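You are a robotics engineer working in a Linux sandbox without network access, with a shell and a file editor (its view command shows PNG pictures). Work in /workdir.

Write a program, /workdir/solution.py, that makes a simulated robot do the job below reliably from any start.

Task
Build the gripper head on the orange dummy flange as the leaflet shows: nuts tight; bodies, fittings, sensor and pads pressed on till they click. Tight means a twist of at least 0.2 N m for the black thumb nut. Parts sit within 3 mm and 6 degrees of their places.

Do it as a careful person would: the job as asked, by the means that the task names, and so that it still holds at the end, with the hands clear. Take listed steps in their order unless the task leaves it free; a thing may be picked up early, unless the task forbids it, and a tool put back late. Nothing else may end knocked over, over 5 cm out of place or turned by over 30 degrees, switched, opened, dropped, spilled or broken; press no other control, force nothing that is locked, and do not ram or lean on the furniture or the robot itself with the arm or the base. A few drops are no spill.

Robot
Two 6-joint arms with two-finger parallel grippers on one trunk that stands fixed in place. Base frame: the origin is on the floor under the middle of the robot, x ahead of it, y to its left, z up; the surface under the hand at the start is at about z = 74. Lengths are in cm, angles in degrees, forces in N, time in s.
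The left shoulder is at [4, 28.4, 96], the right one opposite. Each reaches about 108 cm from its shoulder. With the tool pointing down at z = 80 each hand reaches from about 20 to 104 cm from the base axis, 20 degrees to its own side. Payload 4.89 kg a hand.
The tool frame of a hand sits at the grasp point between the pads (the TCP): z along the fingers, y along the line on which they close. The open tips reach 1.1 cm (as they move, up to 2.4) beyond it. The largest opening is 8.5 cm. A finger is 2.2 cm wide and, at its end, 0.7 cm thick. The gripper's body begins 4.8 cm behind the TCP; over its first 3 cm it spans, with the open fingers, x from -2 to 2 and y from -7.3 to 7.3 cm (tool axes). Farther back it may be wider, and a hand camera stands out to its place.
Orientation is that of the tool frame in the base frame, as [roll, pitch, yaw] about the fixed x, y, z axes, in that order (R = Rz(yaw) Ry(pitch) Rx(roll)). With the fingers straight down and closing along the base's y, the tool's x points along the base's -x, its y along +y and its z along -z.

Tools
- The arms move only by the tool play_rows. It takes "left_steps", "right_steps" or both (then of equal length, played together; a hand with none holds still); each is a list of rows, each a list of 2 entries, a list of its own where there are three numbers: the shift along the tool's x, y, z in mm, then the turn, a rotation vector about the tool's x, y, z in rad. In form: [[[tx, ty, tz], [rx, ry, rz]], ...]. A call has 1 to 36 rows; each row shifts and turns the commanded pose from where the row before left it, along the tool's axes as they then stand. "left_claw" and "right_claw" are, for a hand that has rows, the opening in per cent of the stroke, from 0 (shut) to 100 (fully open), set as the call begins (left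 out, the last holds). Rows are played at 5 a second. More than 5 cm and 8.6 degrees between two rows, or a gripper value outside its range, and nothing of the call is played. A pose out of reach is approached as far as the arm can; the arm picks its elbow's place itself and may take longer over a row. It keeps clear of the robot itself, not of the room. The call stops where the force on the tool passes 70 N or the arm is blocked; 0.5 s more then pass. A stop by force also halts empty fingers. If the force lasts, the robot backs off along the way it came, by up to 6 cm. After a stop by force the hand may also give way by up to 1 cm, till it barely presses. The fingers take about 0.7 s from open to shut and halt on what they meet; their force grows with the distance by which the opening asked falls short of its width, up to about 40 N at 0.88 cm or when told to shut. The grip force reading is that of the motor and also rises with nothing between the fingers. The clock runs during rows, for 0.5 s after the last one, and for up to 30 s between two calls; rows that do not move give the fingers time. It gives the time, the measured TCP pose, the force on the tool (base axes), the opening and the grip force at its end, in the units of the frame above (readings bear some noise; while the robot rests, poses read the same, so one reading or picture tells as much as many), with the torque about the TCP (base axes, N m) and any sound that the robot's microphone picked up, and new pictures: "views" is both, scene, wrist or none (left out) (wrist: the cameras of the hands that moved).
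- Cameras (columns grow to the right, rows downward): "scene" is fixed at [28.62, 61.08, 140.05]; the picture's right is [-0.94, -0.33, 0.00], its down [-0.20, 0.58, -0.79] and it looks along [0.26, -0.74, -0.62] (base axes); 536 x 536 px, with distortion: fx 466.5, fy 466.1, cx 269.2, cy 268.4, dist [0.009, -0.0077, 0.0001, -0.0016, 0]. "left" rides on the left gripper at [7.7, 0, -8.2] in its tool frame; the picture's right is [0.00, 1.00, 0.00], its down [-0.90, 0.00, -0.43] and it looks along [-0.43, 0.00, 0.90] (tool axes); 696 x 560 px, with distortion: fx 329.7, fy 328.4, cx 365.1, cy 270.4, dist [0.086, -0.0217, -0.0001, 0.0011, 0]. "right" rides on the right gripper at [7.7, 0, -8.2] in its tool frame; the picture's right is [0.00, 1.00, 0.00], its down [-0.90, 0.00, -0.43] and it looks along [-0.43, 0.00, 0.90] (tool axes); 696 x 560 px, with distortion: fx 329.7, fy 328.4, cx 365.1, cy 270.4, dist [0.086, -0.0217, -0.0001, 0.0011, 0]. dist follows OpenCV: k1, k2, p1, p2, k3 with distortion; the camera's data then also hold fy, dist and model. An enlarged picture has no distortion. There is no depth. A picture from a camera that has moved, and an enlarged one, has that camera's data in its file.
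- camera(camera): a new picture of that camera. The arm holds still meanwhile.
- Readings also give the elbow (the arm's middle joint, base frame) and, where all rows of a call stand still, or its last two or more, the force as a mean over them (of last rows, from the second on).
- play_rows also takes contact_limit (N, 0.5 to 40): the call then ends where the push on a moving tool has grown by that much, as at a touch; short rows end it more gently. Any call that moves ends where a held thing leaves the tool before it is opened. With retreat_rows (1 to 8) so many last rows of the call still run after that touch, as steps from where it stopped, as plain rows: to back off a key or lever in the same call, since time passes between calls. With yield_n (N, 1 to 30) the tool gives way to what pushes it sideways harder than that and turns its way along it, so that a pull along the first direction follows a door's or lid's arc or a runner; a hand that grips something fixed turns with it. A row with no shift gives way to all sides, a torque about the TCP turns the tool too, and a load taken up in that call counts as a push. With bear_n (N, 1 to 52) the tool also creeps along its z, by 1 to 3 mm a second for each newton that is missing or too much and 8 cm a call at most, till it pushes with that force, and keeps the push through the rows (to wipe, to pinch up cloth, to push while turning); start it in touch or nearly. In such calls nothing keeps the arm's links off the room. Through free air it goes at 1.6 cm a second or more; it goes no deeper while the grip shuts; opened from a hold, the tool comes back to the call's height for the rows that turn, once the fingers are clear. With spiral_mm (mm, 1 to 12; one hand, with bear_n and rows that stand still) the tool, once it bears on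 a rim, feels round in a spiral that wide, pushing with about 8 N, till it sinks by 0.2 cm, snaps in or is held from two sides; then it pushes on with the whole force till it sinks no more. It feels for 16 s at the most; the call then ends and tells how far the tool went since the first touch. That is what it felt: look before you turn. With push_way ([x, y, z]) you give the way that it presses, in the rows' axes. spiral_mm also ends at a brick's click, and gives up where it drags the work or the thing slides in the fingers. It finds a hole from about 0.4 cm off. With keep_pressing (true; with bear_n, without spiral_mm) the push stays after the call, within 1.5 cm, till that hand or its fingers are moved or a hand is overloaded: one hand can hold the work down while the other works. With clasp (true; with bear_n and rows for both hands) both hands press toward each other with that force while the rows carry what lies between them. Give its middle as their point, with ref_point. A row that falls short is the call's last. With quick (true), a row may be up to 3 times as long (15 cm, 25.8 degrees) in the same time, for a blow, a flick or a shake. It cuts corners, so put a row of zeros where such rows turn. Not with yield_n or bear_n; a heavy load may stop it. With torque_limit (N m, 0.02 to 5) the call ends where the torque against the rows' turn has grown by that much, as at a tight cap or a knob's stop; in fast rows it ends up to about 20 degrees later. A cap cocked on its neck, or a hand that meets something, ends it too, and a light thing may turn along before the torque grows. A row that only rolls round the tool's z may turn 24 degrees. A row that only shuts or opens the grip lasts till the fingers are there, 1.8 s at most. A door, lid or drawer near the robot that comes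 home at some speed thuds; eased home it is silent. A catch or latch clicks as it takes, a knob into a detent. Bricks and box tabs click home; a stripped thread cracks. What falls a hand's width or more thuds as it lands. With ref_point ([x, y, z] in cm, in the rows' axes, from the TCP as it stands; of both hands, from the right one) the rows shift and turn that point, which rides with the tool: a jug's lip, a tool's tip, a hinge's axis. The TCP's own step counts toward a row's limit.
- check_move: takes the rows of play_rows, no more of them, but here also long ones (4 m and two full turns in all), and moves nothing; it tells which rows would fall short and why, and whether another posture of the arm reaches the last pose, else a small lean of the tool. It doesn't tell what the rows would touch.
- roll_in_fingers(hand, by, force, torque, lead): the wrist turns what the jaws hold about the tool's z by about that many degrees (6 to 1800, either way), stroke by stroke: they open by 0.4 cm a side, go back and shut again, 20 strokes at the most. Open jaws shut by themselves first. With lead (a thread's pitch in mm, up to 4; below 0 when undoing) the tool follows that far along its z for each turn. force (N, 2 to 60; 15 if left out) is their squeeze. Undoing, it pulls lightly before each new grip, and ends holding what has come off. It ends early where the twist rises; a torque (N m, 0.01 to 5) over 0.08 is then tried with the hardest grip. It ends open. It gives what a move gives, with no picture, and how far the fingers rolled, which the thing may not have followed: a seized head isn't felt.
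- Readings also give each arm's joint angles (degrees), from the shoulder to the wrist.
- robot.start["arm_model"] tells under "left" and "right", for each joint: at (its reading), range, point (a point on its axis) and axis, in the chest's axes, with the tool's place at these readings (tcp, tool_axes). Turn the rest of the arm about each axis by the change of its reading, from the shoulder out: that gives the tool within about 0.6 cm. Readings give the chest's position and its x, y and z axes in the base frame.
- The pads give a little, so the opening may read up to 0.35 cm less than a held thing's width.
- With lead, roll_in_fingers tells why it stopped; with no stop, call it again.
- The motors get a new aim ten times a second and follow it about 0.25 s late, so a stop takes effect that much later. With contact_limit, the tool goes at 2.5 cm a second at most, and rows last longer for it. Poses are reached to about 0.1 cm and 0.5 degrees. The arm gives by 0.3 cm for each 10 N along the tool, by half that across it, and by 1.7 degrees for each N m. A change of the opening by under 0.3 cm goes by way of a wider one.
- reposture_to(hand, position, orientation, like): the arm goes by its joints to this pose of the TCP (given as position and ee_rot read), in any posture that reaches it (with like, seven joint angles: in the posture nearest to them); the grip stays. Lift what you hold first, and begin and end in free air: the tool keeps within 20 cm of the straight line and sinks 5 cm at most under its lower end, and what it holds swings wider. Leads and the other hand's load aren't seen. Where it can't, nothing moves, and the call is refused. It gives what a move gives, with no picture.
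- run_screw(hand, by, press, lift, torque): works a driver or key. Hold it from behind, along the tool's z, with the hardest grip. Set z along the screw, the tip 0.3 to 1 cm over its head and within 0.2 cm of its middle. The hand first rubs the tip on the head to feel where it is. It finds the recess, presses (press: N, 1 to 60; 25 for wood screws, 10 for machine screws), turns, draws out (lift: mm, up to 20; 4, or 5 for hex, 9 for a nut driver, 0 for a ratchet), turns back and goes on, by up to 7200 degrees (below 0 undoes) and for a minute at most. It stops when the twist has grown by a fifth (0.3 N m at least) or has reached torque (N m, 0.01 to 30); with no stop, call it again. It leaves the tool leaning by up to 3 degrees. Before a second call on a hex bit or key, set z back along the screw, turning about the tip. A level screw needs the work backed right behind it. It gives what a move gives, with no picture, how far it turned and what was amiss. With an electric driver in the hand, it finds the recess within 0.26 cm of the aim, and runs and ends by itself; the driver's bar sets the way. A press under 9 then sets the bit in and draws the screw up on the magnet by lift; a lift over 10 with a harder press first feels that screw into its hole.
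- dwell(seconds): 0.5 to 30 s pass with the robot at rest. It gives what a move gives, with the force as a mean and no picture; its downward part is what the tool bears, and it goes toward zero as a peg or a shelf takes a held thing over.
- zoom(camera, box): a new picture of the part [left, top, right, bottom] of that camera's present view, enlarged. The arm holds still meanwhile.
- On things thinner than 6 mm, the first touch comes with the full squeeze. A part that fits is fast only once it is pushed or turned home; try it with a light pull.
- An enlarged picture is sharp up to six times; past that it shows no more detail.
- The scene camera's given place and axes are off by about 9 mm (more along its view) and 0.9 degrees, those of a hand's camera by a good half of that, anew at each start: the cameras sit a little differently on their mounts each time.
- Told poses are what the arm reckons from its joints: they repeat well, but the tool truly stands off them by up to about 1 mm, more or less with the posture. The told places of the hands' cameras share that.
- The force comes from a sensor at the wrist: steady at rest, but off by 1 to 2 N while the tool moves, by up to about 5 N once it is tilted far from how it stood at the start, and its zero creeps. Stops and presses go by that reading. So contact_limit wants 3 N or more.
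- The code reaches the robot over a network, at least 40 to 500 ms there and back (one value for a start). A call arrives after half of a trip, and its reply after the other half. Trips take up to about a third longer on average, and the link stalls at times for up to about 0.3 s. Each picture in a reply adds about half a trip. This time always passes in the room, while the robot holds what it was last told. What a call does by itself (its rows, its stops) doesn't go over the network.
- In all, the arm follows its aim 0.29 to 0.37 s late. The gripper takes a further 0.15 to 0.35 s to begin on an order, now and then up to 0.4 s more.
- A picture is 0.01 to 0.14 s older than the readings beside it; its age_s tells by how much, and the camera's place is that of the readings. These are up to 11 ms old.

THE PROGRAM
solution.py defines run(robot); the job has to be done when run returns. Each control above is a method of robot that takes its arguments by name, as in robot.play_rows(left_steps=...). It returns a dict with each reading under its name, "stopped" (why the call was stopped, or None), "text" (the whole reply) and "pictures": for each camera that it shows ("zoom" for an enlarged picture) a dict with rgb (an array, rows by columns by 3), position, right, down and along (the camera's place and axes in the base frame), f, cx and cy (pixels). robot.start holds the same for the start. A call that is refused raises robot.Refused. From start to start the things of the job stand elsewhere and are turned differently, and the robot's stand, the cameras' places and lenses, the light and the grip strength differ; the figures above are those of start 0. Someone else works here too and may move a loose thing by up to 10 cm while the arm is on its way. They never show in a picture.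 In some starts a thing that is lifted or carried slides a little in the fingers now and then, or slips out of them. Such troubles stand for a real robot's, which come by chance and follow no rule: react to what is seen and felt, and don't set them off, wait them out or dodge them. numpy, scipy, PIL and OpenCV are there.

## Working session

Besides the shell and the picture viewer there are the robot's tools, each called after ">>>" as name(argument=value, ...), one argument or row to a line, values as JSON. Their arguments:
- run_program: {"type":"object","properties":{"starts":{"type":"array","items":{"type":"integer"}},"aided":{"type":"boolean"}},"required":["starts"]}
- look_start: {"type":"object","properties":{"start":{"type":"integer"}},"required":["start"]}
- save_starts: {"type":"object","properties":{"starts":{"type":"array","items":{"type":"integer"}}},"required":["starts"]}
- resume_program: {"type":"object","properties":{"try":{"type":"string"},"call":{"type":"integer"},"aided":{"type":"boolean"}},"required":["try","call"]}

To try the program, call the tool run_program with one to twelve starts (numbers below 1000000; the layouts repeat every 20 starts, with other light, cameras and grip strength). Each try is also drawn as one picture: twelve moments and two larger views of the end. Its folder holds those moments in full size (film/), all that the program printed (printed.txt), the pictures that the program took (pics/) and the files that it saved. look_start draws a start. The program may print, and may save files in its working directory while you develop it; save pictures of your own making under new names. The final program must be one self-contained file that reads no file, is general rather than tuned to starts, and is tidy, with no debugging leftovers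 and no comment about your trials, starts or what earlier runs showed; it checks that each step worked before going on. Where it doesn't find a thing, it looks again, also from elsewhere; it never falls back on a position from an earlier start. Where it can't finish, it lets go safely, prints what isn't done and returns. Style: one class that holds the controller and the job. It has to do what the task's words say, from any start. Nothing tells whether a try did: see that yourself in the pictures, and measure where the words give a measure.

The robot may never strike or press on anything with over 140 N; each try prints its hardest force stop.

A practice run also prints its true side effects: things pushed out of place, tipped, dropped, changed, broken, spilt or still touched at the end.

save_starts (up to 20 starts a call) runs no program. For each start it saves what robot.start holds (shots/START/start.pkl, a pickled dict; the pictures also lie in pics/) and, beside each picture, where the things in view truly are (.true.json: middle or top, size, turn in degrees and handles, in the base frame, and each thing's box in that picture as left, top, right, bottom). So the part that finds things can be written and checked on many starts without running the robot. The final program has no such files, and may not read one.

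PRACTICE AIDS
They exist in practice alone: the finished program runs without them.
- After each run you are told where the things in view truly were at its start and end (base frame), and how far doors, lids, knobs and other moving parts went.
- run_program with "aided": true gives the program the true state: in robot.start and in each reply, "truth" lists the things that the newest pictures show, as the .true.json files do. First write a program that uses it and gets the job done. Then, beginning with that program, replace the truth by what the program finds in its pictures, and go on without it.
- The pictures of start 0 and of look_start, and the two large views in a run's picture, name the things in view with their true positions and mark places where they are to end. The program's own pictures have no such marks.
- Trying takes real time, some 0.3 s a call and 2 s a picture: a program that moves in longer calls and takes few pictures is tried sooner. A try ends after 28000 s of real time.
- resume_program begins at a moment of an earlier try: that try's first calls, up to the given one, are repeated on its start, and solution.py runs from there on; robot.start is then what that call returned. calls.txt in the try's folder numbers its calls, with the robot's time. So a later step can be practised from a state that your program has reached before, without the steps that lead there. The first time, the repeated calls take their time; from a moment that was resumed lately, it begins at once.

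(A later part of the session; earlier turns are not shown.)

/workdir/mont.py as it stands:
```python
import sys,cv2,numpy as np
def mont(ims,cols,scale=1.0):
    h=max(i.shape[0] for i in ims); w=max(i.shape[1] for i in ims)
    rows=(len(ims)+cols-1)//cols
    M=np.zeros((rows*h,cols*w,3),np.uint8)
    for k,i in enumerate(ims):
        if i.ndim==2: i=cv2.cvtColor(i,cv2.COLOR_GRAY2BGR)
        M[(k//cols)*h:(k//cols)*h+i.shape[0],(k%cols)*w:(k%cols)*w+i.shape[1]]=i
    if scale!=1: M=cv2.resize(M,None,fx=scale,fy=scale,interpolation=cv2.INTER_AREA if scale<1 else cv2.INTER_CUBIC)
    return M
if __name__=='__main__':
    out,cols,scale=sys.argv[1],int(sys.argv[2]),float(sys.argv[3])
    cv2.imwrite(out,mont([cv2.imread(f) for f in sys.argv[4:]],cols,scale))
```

View /workdir/v/a.png

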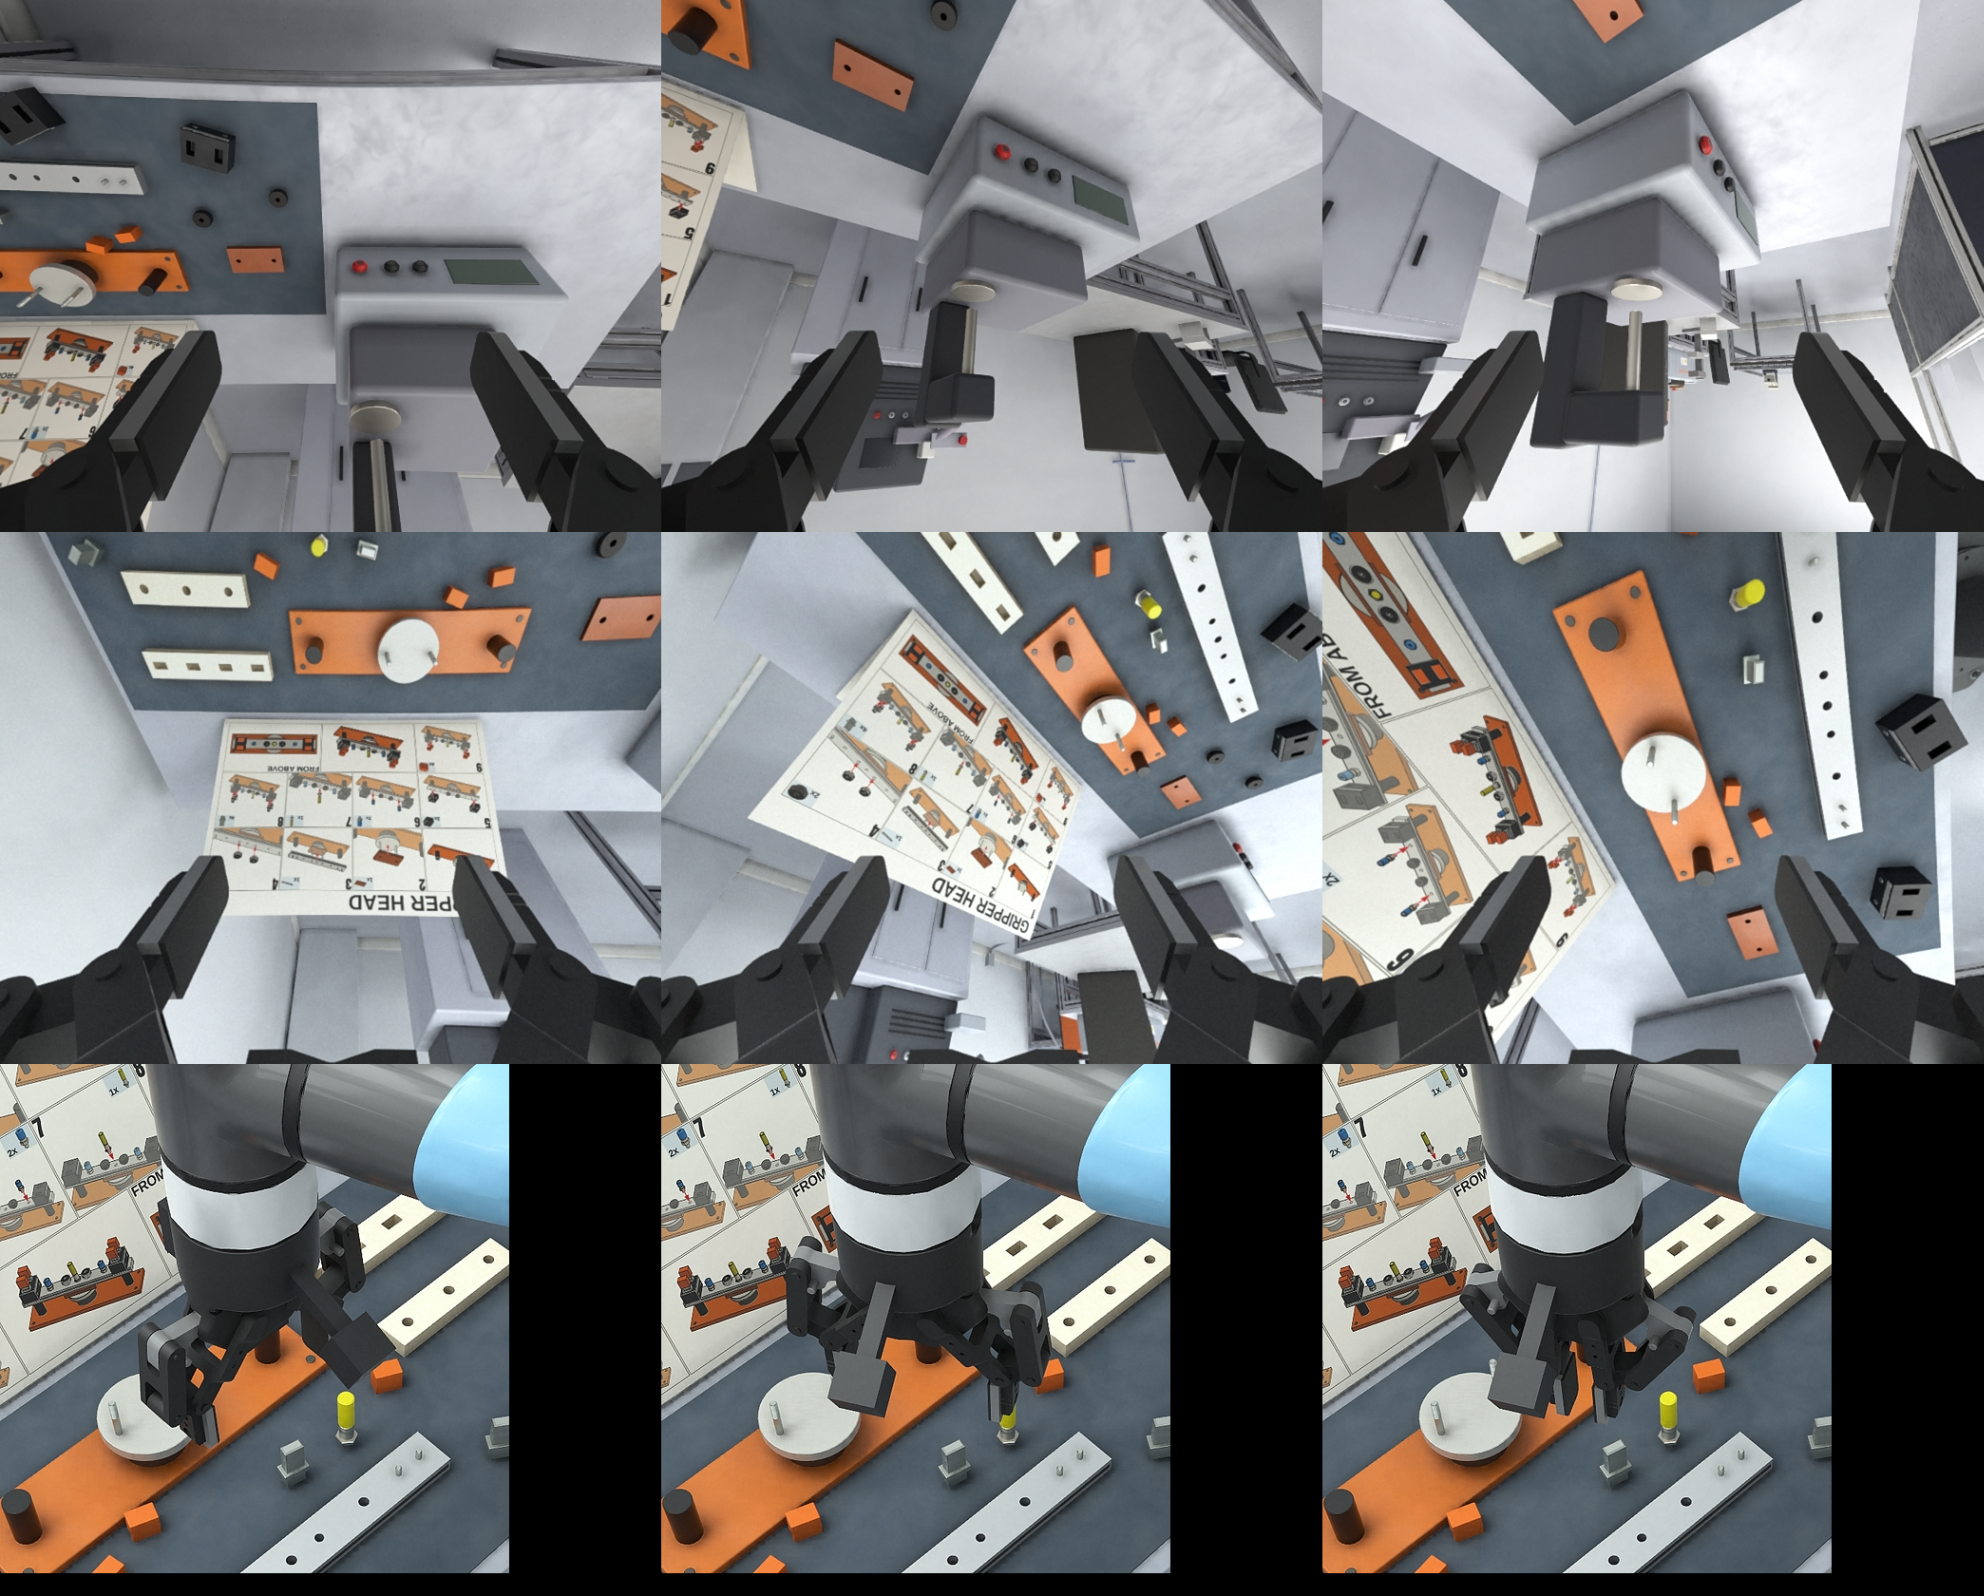

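View /workdir/v/b.png

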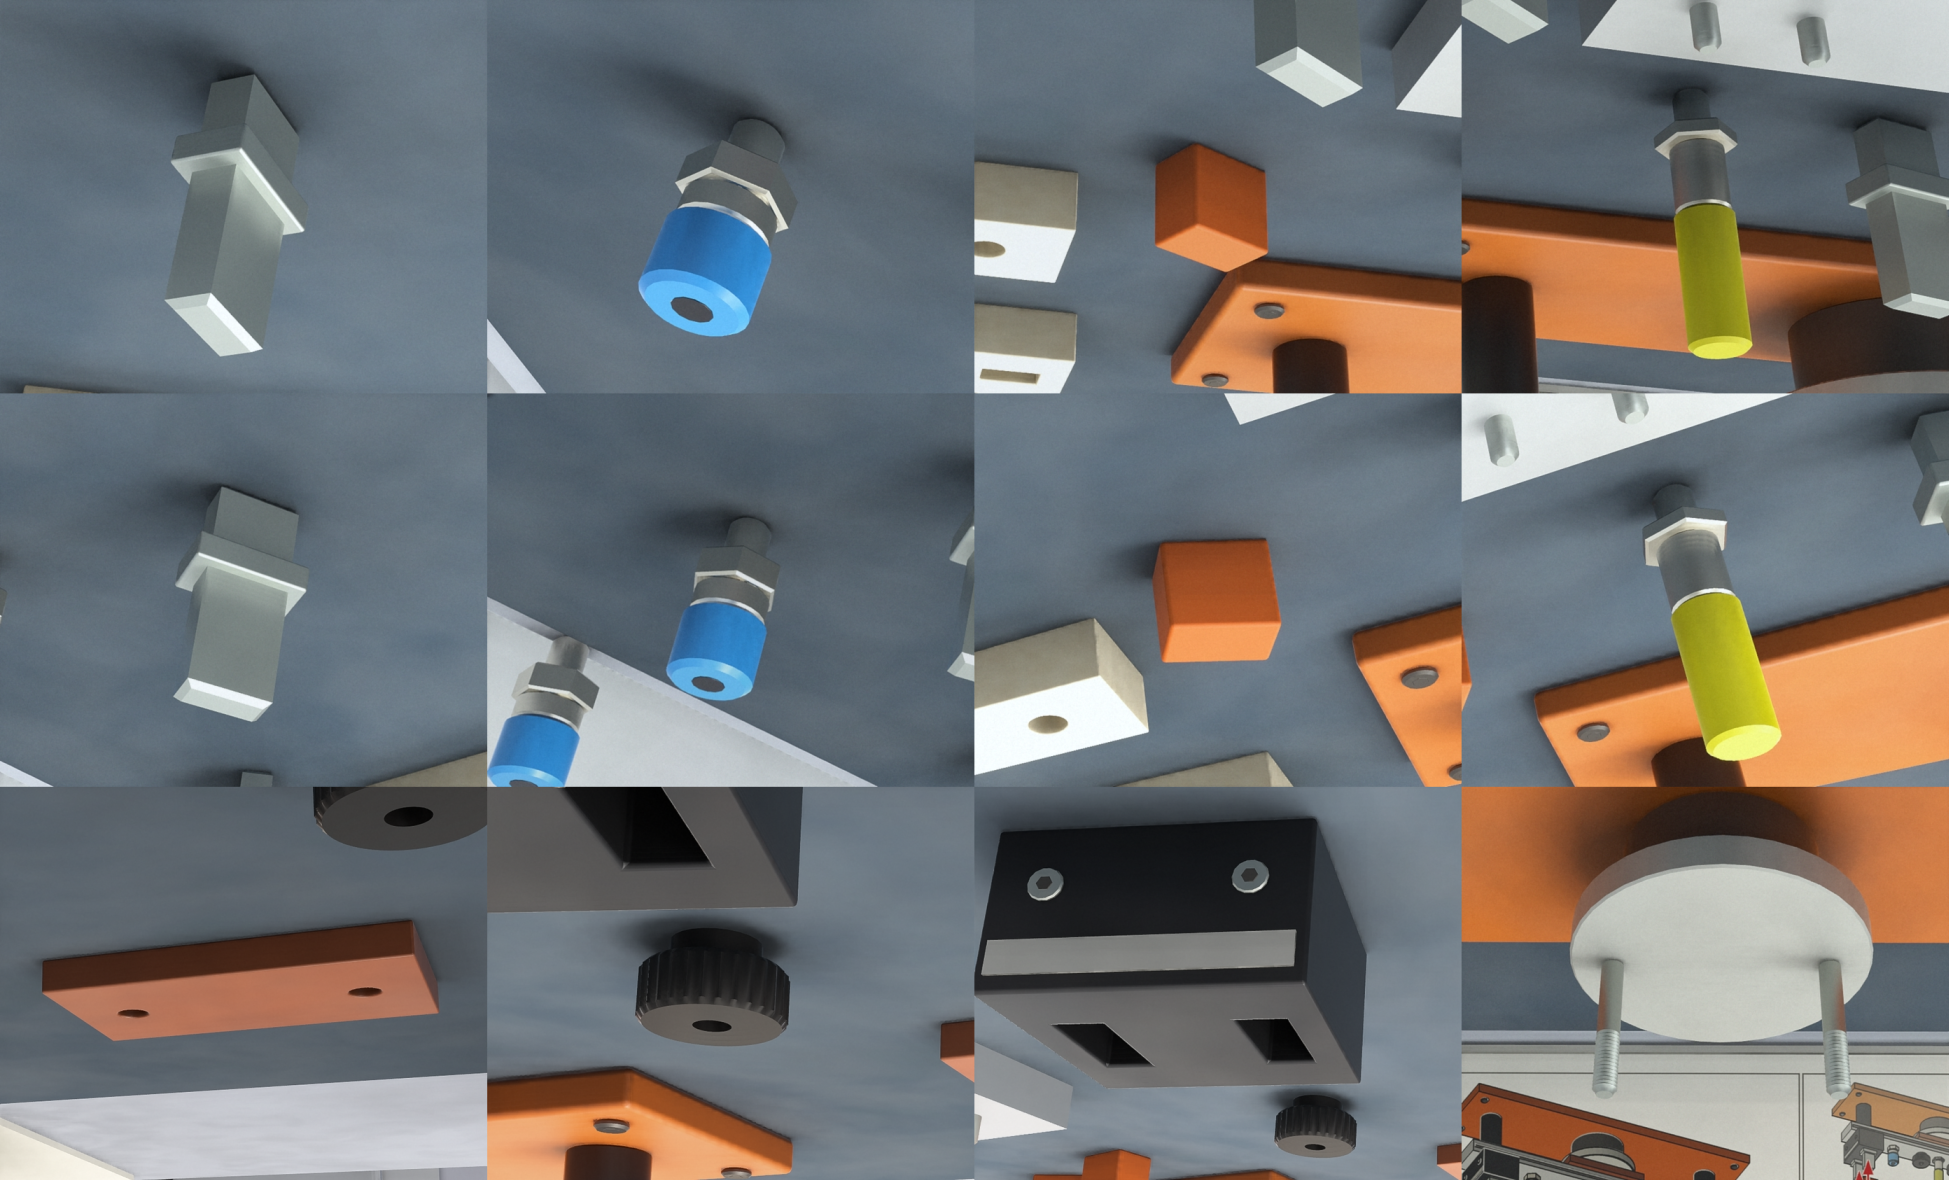

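```bash
cd /workdir; python3 - <<'E'
import pickle,glob,numpy as np
from scipy.spatial.transform import Rotation as Rot
np.set_printoptions(precision=3,suppress=True)
for f in sorted(glob.glob('runs/005_start1/*_r.pk')):
    r=pickle.load(open(f,'rb')); p=pickle.load(open(f.replace('_r.pk','.pkl'),'rb'))
    h='left' if f.split('/')[-1][0]=='L' else 'right'
    R=Rot.from_euler('xyz',r[h+'_ee_rot'],degrees=True).as_matrix()
    Rc=np.c_[p['right'],p['down'],p['along']]
    print(f[-10:],R.T@(p['position']-r[h+'_position']),Rot.from_matrix(R.T@Rc).as_euler('xyz',degrees=True),r[h+'_wrist_force'],r[h+'_joint angles'])
print(pickle.load(open('runs/005_start1/P1_r.pk','rb'))['text'])
E
python3 - <<'E'
import cv2,json,numpy as np
from mont import mont
ims=[]
for s in range(20):
    for t in json.load(open(f'/workdir/shots/{s}/pics/000_left.true.json'))['things']:
        if 'body' in t['name'] and 'box' in t:
            b=t['box']; im=cv2.imread(f'/workdir/shots/{s}/pics/000_left.png')
            c=cv2.getRectSubPix(im,(80,80),((b[0]+b[2])/2,(b[1]+b[3])/2)); c=cv2.resize(c,None,fx=2.5,fy=2.5,interpolation=2)
            cv2.putText(c,f"{s}:{t['yaw']}",(2,15),0,.5,(0,255,255)); ims.append(c)
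cv2.imwrite('/workdir/v/a.png',mont(ims,9))
E
```

```text
t1/F0_r.pk [ 7.64  0.04 -8.11] [-25.481   0.005  90.077] [-0.7, -0.1, -0.6] [14.0, 29.1, 0.0, 78.8, 107.8, 90.0, 14.0]
t1/F1_r.pk [ 7.609 -0.018 -8.133] [-25.522   0.006  90.042] [-1.0, 0.3, -0.7] [11.5, 30.0, 0.0, 77.3, 107.2, 89.8, -58.4]
t1/F2_r.pk [ 7.659  0.039 -8.084] [-25.529   0.016  89.993] [-0.1, 0.3, -0.5] [19.8, 19.5, 0.0, 116.8, 164.7, 99.8, 17.1]
t1/F3_r.pk [ 7.73   0.024 -8.113] [-25.552   0.005  90.012] [-1.0, -0.1, -0.5] [15.8, 32.8, 0.0, 73.0, 106.0, 90.1, 85.9]
t1/F4_r.pk [ 7.62   0.034 -8.103] [-25.45    0.03   90.044] [-0.8, 0.0, 0.2] [11.9, 43.6, 0.0, 44.9, 73.9, 86.6, 11.7]
t1/L0_r.pk [ 7.696  0.044 -8.088] [-25.478  -0.009  90.084] [0.0, -0.4, -0.6] [-2.2, -15.2, 0.0, 112.3, 106.8, 89.6, -2.3]
t1/L1_r.pk [ 7.685  0.033 -8.052] [-25.468  -0.013  90.016] [-0.3, 0.8, -2.0] [20.4, -11.4, 0.0, 117.5, 130.5, 116.3, 44.8]
t1/L2_r.pk [ 7.703  0.023 -8.058] [-25.486  -0.043  90.011] [0.3, 1.0, -1.7] [28.7, 19.0, 0.0, 86.3, 106.1, 129.8, 88.4]
t1/L3_r.pk [ 7.666  0.023 -8.053] [-25.499   0.045  90.008] [-0.5, -0.4, 0.6] [13.7, 28.7, 0.0, 94.9, 123.6, 90.1, 13.9]
t1/L4_r.pk [ 7.74   0.024 -8.102] [-25.532  -0.026  90.074] [-0.5, -0.8, -1.0] [8.0, 17.1, 0.0, 125.1, 165.6, 80.9, -20.3]
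t1/L5_r.pk [ 7.779  0.011 -8.102] [-25.485  -0.012  90.021] [-0.6, -1.9, -3.0] [7.2, 33.8, 0.0, 146.4, 229.7, 80.1, -8.2]
t1/P0_r.pk [ 7.649 -0.013 -8.101] [-25.449  -0.01   90.047] [-0.6, 0.2, 0.1] [-16.3, 0.5, 0.0, 124.0, 130.0, 81.7, -56.1]
t1/P1_r.pk [ 7.665  0.044 -8.043] [-25.494  -0.02   90.009] [-0.5, 0.4, -0.3] [-20.2, -1.4, 0.0, 158.9, 192.0, 74.8, -25.1]
t1/P2_r.pk [ 7.691  0.069 -8.111] [-25.523  -0.061  90.063] [-0.3, -0.3, -0.2] [11.9, 5.2, 0.0, 143.4, 175.9, 112.4, 36.5]
leafA_r.pk [ 7.651  0.055 -8.076] [-25.511  -0.05   90.028] [-0.7, 0.0, -0.3] [8.6, 13.8, 0.0, 77.1, 105.4, 92.2, 8.0]
leafB_r.pk [ 7.679  0.019 -8.089] [-25.541  -0.056  90.015] [-0.7, 1.1, -0.7] [-11.7, 14.8, 0.0, 78.1, 102.9, 72.3, -60.3]
time_s: 58.8
left_position: [35.12, 44.98, 109.8]
left_ee_rot: [-179.8, -0.2, 180.0]
left_wrist_force: [-0.2, -0.1, -0.2]
left_ft_torque: [0.01, -0.03, -0.02]
left_finger_gap: 8.53
left_grip_force: 0.0
left_joint angles: [-33.1, -32.8, 0.0, 119.4, 86.3, 90.0, -33.1]
left_elbow: [-12.89, 28.8, 131.7]
right_position: [46.04, -35.74, 88.71]
right_ee_rot: [-176.8, 37.2, -169.3]
right_wrist_force: [-0.5, 0.4, -0.3]
right_ft_torque: [-0.02, -0.06, -0.08]
right_finger_gap: 8.53
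right_grip_force: 0.1
right_joint angles: [-20.2, -1.4, 0.0, 158.9, 192.0, 74.8, -25.1]
right_elbow: [5.27, -40.99, 138.5]
right hand out of reach, approached as far as the arm can: row 6 (row 6: the arm would meet the robot's body; short by 1.0 cm and 4.0 degrees)
right joints allow a turn about the tool's z of: [200.0, -150.0]
chest position: [-0.01, -0.01, 96.0]
chest axes: [[1.0, 0.0, 0.0], [0.0, 1.0, 0.0], [0.0, 0.0, 1.0]]
```

View /workdir/v/a.png

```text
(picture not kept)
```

```bash
cd /workdir; mkdir -p src; cat > src/10_geometry.py <<'E'
"""Builds the gripper head on the dummy flange, in the order of the leaflet.

Every thing is known by its shape.  The hand cameras are calibrated on the flange, the parts are found by
matching their edges in the pictures, and each part is measured again in the fingers before it is put on.
Lengths are in cm, angles in degrees and poses are 4 x 4 matrices in the base frame.
"""
import itertools
import re
from types import SimpleNamespace as Record

import cv2
import numpy as np
from scipy.spatial import ConvexHull
from scipy.spatial.transform import Rotation

# ---------------------------------------------------------------------------------------------- poses

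UP = np.array([0.0, 0.0, 1.0])


def shift(x=0.0, y=0.0, z=0.0):
    pose = np.eye(4)
    pose[:3, 3] = x, y, z
    return pose


def twist(vector):
    """The pose for a shift (cm) and a rotation vector (rad), given as six numbers."""
    pose = shift(*vector[:3])
    pose[:3, :3] = cv2.Rodrigues(np.array(vector[3:], float))[0]
    return pose


def untwist(pose):
    return np.r_[pose[:3, 3], Rotation.from_matrix(pose[:3, :3]).as_rotvec()]


def turn(axis, degrees):
    vector = np.zeros(6)
    vector[3 + "xyz".index(axis)] = np.radians(degrees)
    return twist(vector)


def inverse(pose):
    back = np.eye(4)
    back[:3, :3] = pose[:3, :3].T
    back[:3, 3] = -pose[:3, :3].T @ pose[:3, 3]
    return back


def apply(pose, points):
    return np.asarray(points, float) @ pose[:3, :3].T + pose[:3, 3]


def moved_to(pose, position):
    moved = pose.copy()
    moved[:3, 3] = position
    return moved


def angle_between(a, b):
    cosine = (np.trace(a[:3, :3].T @ b[:3, :3]) - 1) / 2
    return float(np.degrees(np.arccos(np.clip(cosine, -1, 1))))


def distance(a, b):
    return float(np.linalg.norm(a[:3, 3] - b[:3, 3]))


def lean(pose):
    """The angle between the pose's z and the vertical."""
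    return float(np.degrees(np.arccos(np.clip(pose[2, 2], -1, 1))))


def heading(pose):
    return float(np.degrees(np.arctan2(pose[1, 0], pose[0, 0])))


def unit(vectors):
    return vectors / np.maximum(np.linalg.norm(vectors, axis=-1, keepdims=True), 1e-9)


# --------------------------------------------------------------------------------------------- shapes

def rectangle(length, width, z, x=0.0, y=0.0):
    return np.array([[x + a * length / 2, y + b * width / 2, z] for a, b in ((1, 1), (-1, 1), (-1, -1), (1, -1))])


def circle(diameter, z, x=0.0, y=0.0, sides=20):
    angles = np.arange(sides) * 2 * np.pi / sides
    return np.c_[x + diameter / 2 * np.cos(angles), y + diameter / 2 * np.sin(angles), np.full(sides, float(z))]


def solid(foot, top, colour):
    """The convex piece between two outlines that both run anticlockwise."""
    sides = unit(np.cross(np.roll(foot, -1, 0) - foot, top - foot))
    cap = unit(np.cross(top[1] - top[0], top[2] - top[1]))
    normals = np.vstack([sides, -cap, cap])
    offsets = np.einsum("ij,ij->i", normals, np.vstack([foot, foot[0], top[0]]))
    return Record(foot=foot, top=top, normals=normals, offsets=offsets, colour=colour)


def block(length, width, z0, z1, colour=None, x=0.0, y=0.0):
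    return solid(rectangle(length, width, z0, x, y), rectangle(length, width, z1, x, y), colour)


def rod(diameter, z0, z1, colour, x=0.0, y=0.0, sides=20, tip=None):
    return solid(circle(diameter, z0, x, y, sides), circle(tip or diameter, z1, x, y, sides), colour)


def edges_of(pieces, marks):
    """Each edge as (start, end, normal of one face, normal of the other, whether it is a crease)."""
    for piece in pieces:
        count = len(piece.foot)
        for i in range(count):
            j = (i + 1) % count
            yield piece.foot[i], piece.foot[j], piece.normals[i], piece.normals[-2], True
            yield piece.top[i], piece.top[j], piece.normals[i], piece.normals[-1], True
            yield piece.foot[j], piece.top[j], piece.normals[i], piece.normals[j], count <= 6
    for mark in marks:
        normal = unit(np.cross(mark[1] - mark[0], mark[2] - mark[1]))
        for start, end in zip(mark, np.roll(mark, -1, 0)):
            yield start, end, normal, normal, True


def fractions(length, step):
    count = max(1, int(round(length / step)))
    return (np.arange(count) + 0.5) / count


def skin_of(piece, step):
    """Points spread over the faces of a piece, with the normals there."""
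    count = len(piece.foot)
    quads = [(piece.foot[i], piece.foot[(i + 1) % count], piece.top[i], piece.top[(i + 1) % count], piece.normals[i])
             for i in range(0, count, 1 if count <= 6 else 2)]
    for ring, normal in ((piece.foot, piece.normals[-2]), (piece.top, piece.normals[-1])):
        a, b, c, d = (ring[k * count // 4] for k in range(4))
        quads.append((a, b, d, c, normal))
    points, normals = [], []
    for a, b, c, d, normal in quads:
        grid = np.meshgrid(fractions(np.linalg.norm(b - a), step), fractions(np.linalg.norm(c - a), step))
        s, t = (part.reshape(-1, 1) for part in grid)
        points.append((a + (b - a) * s) * (1 - t) + (c + (d - c) * s) * t)
        normals.append(np.tile(normal, (len(s), 1)))
    return np.vstack(points), np.vstack(normals)


def outside(form, points):
    """About how far points, given in the shape's frame, lie outside it; below zero inside."""
    heights = points @ form.normals.T - form.offsets
    return np.maximum.reduceat(heights, form.firsts, axis=1).min(axis=1)


def shape(pieces, marks=(), step=0.2):
    """A shape made of convex pieces and of outlines marked on them, sampled along its edges and faces."""
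    form = Record(pieces=pieces, step=step, normals=np.vstack([p.normals for p in pieces]),
                  offsets=np.concatenate([p.offsets for p in pieces]),
                  firsts=np.cumsum([0] + [len(p.offsets) for p in pieces[:-1]]),
                  corners=np.vstack([ring for p in pieces for ring in (p.foot, p.top)]))
    rows = []
    for start, end, one, other, crease in edges_of(pieces, marks):
        length = np.linalg.norm(end - start)
        stops = fractions(length, step)
        common = np.r_[(end - start) / length, one, other, crease, length / len(stops)]
        rows.append(np.c_[start + stops[:, None] * (end - start), np.tile(common, (len(stops), 1))])
    rows = np.vstack(rows)
    form.points, form.along, form.one, form.other = rows[:, 0:3], rows[:, 3:6], rows[:, 6:9], rows[:, 9:12]
    form.crease, form.length = rows[:, 12] > 0, rows[:, 13]
    skins = [skin_of(piece, 2 * step) for piece in pieces]
    points, normals = np.vstack([s[0] for s in skins]), np.vstack([s[1] for s in skins])
    colours = np.concatenate([[piece.colour or ""] * len(s[0]) for piece, s in zip(pieces, skins)])
    bare = outside(form, points + 0.03 * normals) > 0
    form.skin, form.skin_normals, form.skin_colours = points[bare], normals[bare], colours[bare]
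    cloud = np.vstack([form.corners, form.points, form.skin])
    form.cloud = cloud[np.unique(np.round(cloud / (1.5 * step)), axis=0, return_index=True)[1]]
    form.middle = (form.corners.min(0) + form.corners.max(0)) / 2
    form.radius = float(np.linalg.norm(form.corners - form.middle, axis=1).max())
    return form


def hidden_by(form, points, eye, margin=-0.015):
    """Which of the points the shape hides from the eye; all in the shape's frame."""
    here = (points @ form.normals.T - form.offsets - margin).astype(np.float32)
    there = (form.normals @ eye - form.offsets - margin).astype(np.float32)
    drop = here - there
    cut = here / np.where(np.abs(drop) < 1e-9, 1e-9, drop)
    enter = np.maximum.reduceat(np.where(drop >= 0, cut, 0), form.firsts, axis=1)
    leave = np.minimum.reduceat(np.where(drop < 0, cut, 1), form.firsts, axis=1)
    return (np.maximum(enter, 0) < np.minimum(leave, 1)).any(axis=1)
E
cat > tri.py <<'E'
import pickle,numpy as np,cv2
def ray(p,u):
    K=np.array([[p['f'],0,p['cx']],[0,p.get('fy',p['f']),p['cy']],[0,0,1]])
    x=cv2.undistortPoints(np.array([[u]],float),K,np.array(p.get('dist',np.zeros(5))))[0,0]
    d=x[0]*p['right']+x[1]*p['down']+p['along']; return np.array(p['position']),d/np.linalg.norm(d)
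def L(n): return pickle.load(open('/workdir/runs/'+n+'.pkl','rb')) if isinstance(n,str) else n
def tri(*obs):
    A=np.zeros((3,3));b=np.zeros(3)
    for n,u in obs:
        o,d=ray(L(n),u); M=np.eye(3)-np.outer(d,d); A+=M; b+=M@o
    return np.linalg.solve(A,b).round(2)
def onz(n,u,z):
    o,d=ray(L(n),u); return (o+d*(z-o[2])/d[2]).round(2)
E
python3 - <<'E'
from tri import *
def m(x,y):
    x/=.95;y/=.95; i=int(x//696); j=int(y//560)
    return '005_start1/'+[['L0','L1','L2'],['leafA','leafB','F1'],['grip0','grip1','grip2']][j][i],(x-696*i,y-560*j)
print('base corner',tri(m(290,611),m(1076,606),m(1643,571)),tri(m(294,674),m(1025,651),m(1553,605)),tri(m(531,608),m(1742,866)),tri(m(512,672),m(1681,882)))
print('post top',tri(m(314,654),m(1062,662),m(1605,634)),tri(m(505,656),m(1705,875)))
print('disc',tri(m(409,651),m(1109,721),m(1663,773)))
print('stud',tri(m(389,660),m(1647,760)),tri(m(434,661),m(1675,811)))
print('rack3',onz(*m(121,573),76),onz(*m(249,607),76),'rack4',tri(m(272,681),m(1004,633)),onz(*m(143,651),76))
print('leaflet',tri(m(225,718),m(913,609)),tri(m(478,719),m(1092,789),m(1614,881)),tri(m(203,914),m(748,818)))
print('mat',onz(*m(317,103),74.2),onz(*m(326,314),74.2),onz(*m(131,711),74.2))
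print('table far',onz(*m(300,383),74),onz(*m(172,808),74),'near',onz(*m(300,84),74))
print('machine',tri(m(338,246),m(980,112),m(1687,89)),tri(m(335,297),m(972,182),m(1697,176)),tri(m(568,297),m(1141,238),m(1761,260)),onz(*m(1540,158),74))
print('machine2',tri(m(350,403),m(966,275),m(1661,275)),tri(m(1088,297),m(1722,306)),'col',tri(m(930,421),m(1533,443)),tri(m(953,421),m(1642,443)),tri(m(994,418),m(1664,438)), 'button',tri(m(360,267),m(1002,152),m(1707,145)))
import pickle
sc=pickle.load(open('/workdir/shots/1/start.pkl','rb'))['pictures']['scene']
print('wall',onz(sc,(440,432),0),onz(sc,(380,390),0))
print('cam box',tri(m(397,1350),m(397,1350)) if 0 else '')
E
```

```text
base corner [ 68.23 -27.27  75.12] [ 75.82 -27.48  76.17] [68.12  2.83 76.1 ] [76.    3.73 75.11]
post top [ 72.42 -24.18  78.67] [72.22 -0.26 79.75]
disc [ 72.14 -11.97  78.44]
stud [ 72.54 -14.63  80.86] [72.21 -9.36 81.38]
rack3 [ 64.77 -46.41  76.  ] [ 67.74 -32.35  76.  ] rack4 [ 76.72 -30.94  76.29] [ 73.3  -47.64  76.  ]
leaflet [ 83.94 -39.94  74.48] [81.59 -0.94 78.5 ] [100.87 -39.65  99.26]
mat [46.29 26.42 74.2 ] [82.64 25.96 74.2 ] [ 83.06 -54.45  74.2 ]
table far [104.95  19.11  74.  ] [104.73 -55.91  74.  ] near [44.35 24.52 74.  ]
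machine [67.01 28.5  74.11] [66.21 28.19 87.5 ] [67.57 58.57 85.09] [92.02 27.75 74.  ]
machine2 [71.78 30.16 97.13] [72.68 50.42 95.07] col [ 90.41  33.58 111.94] [ 73.72  30.76 111.84] [ 74.42  35.69 111.67] button [66.27 31.75 80.63]
wall [ 20.33 -56.87   0.  ] [ 41.63 -54.31   0.  ]
cam box 
```

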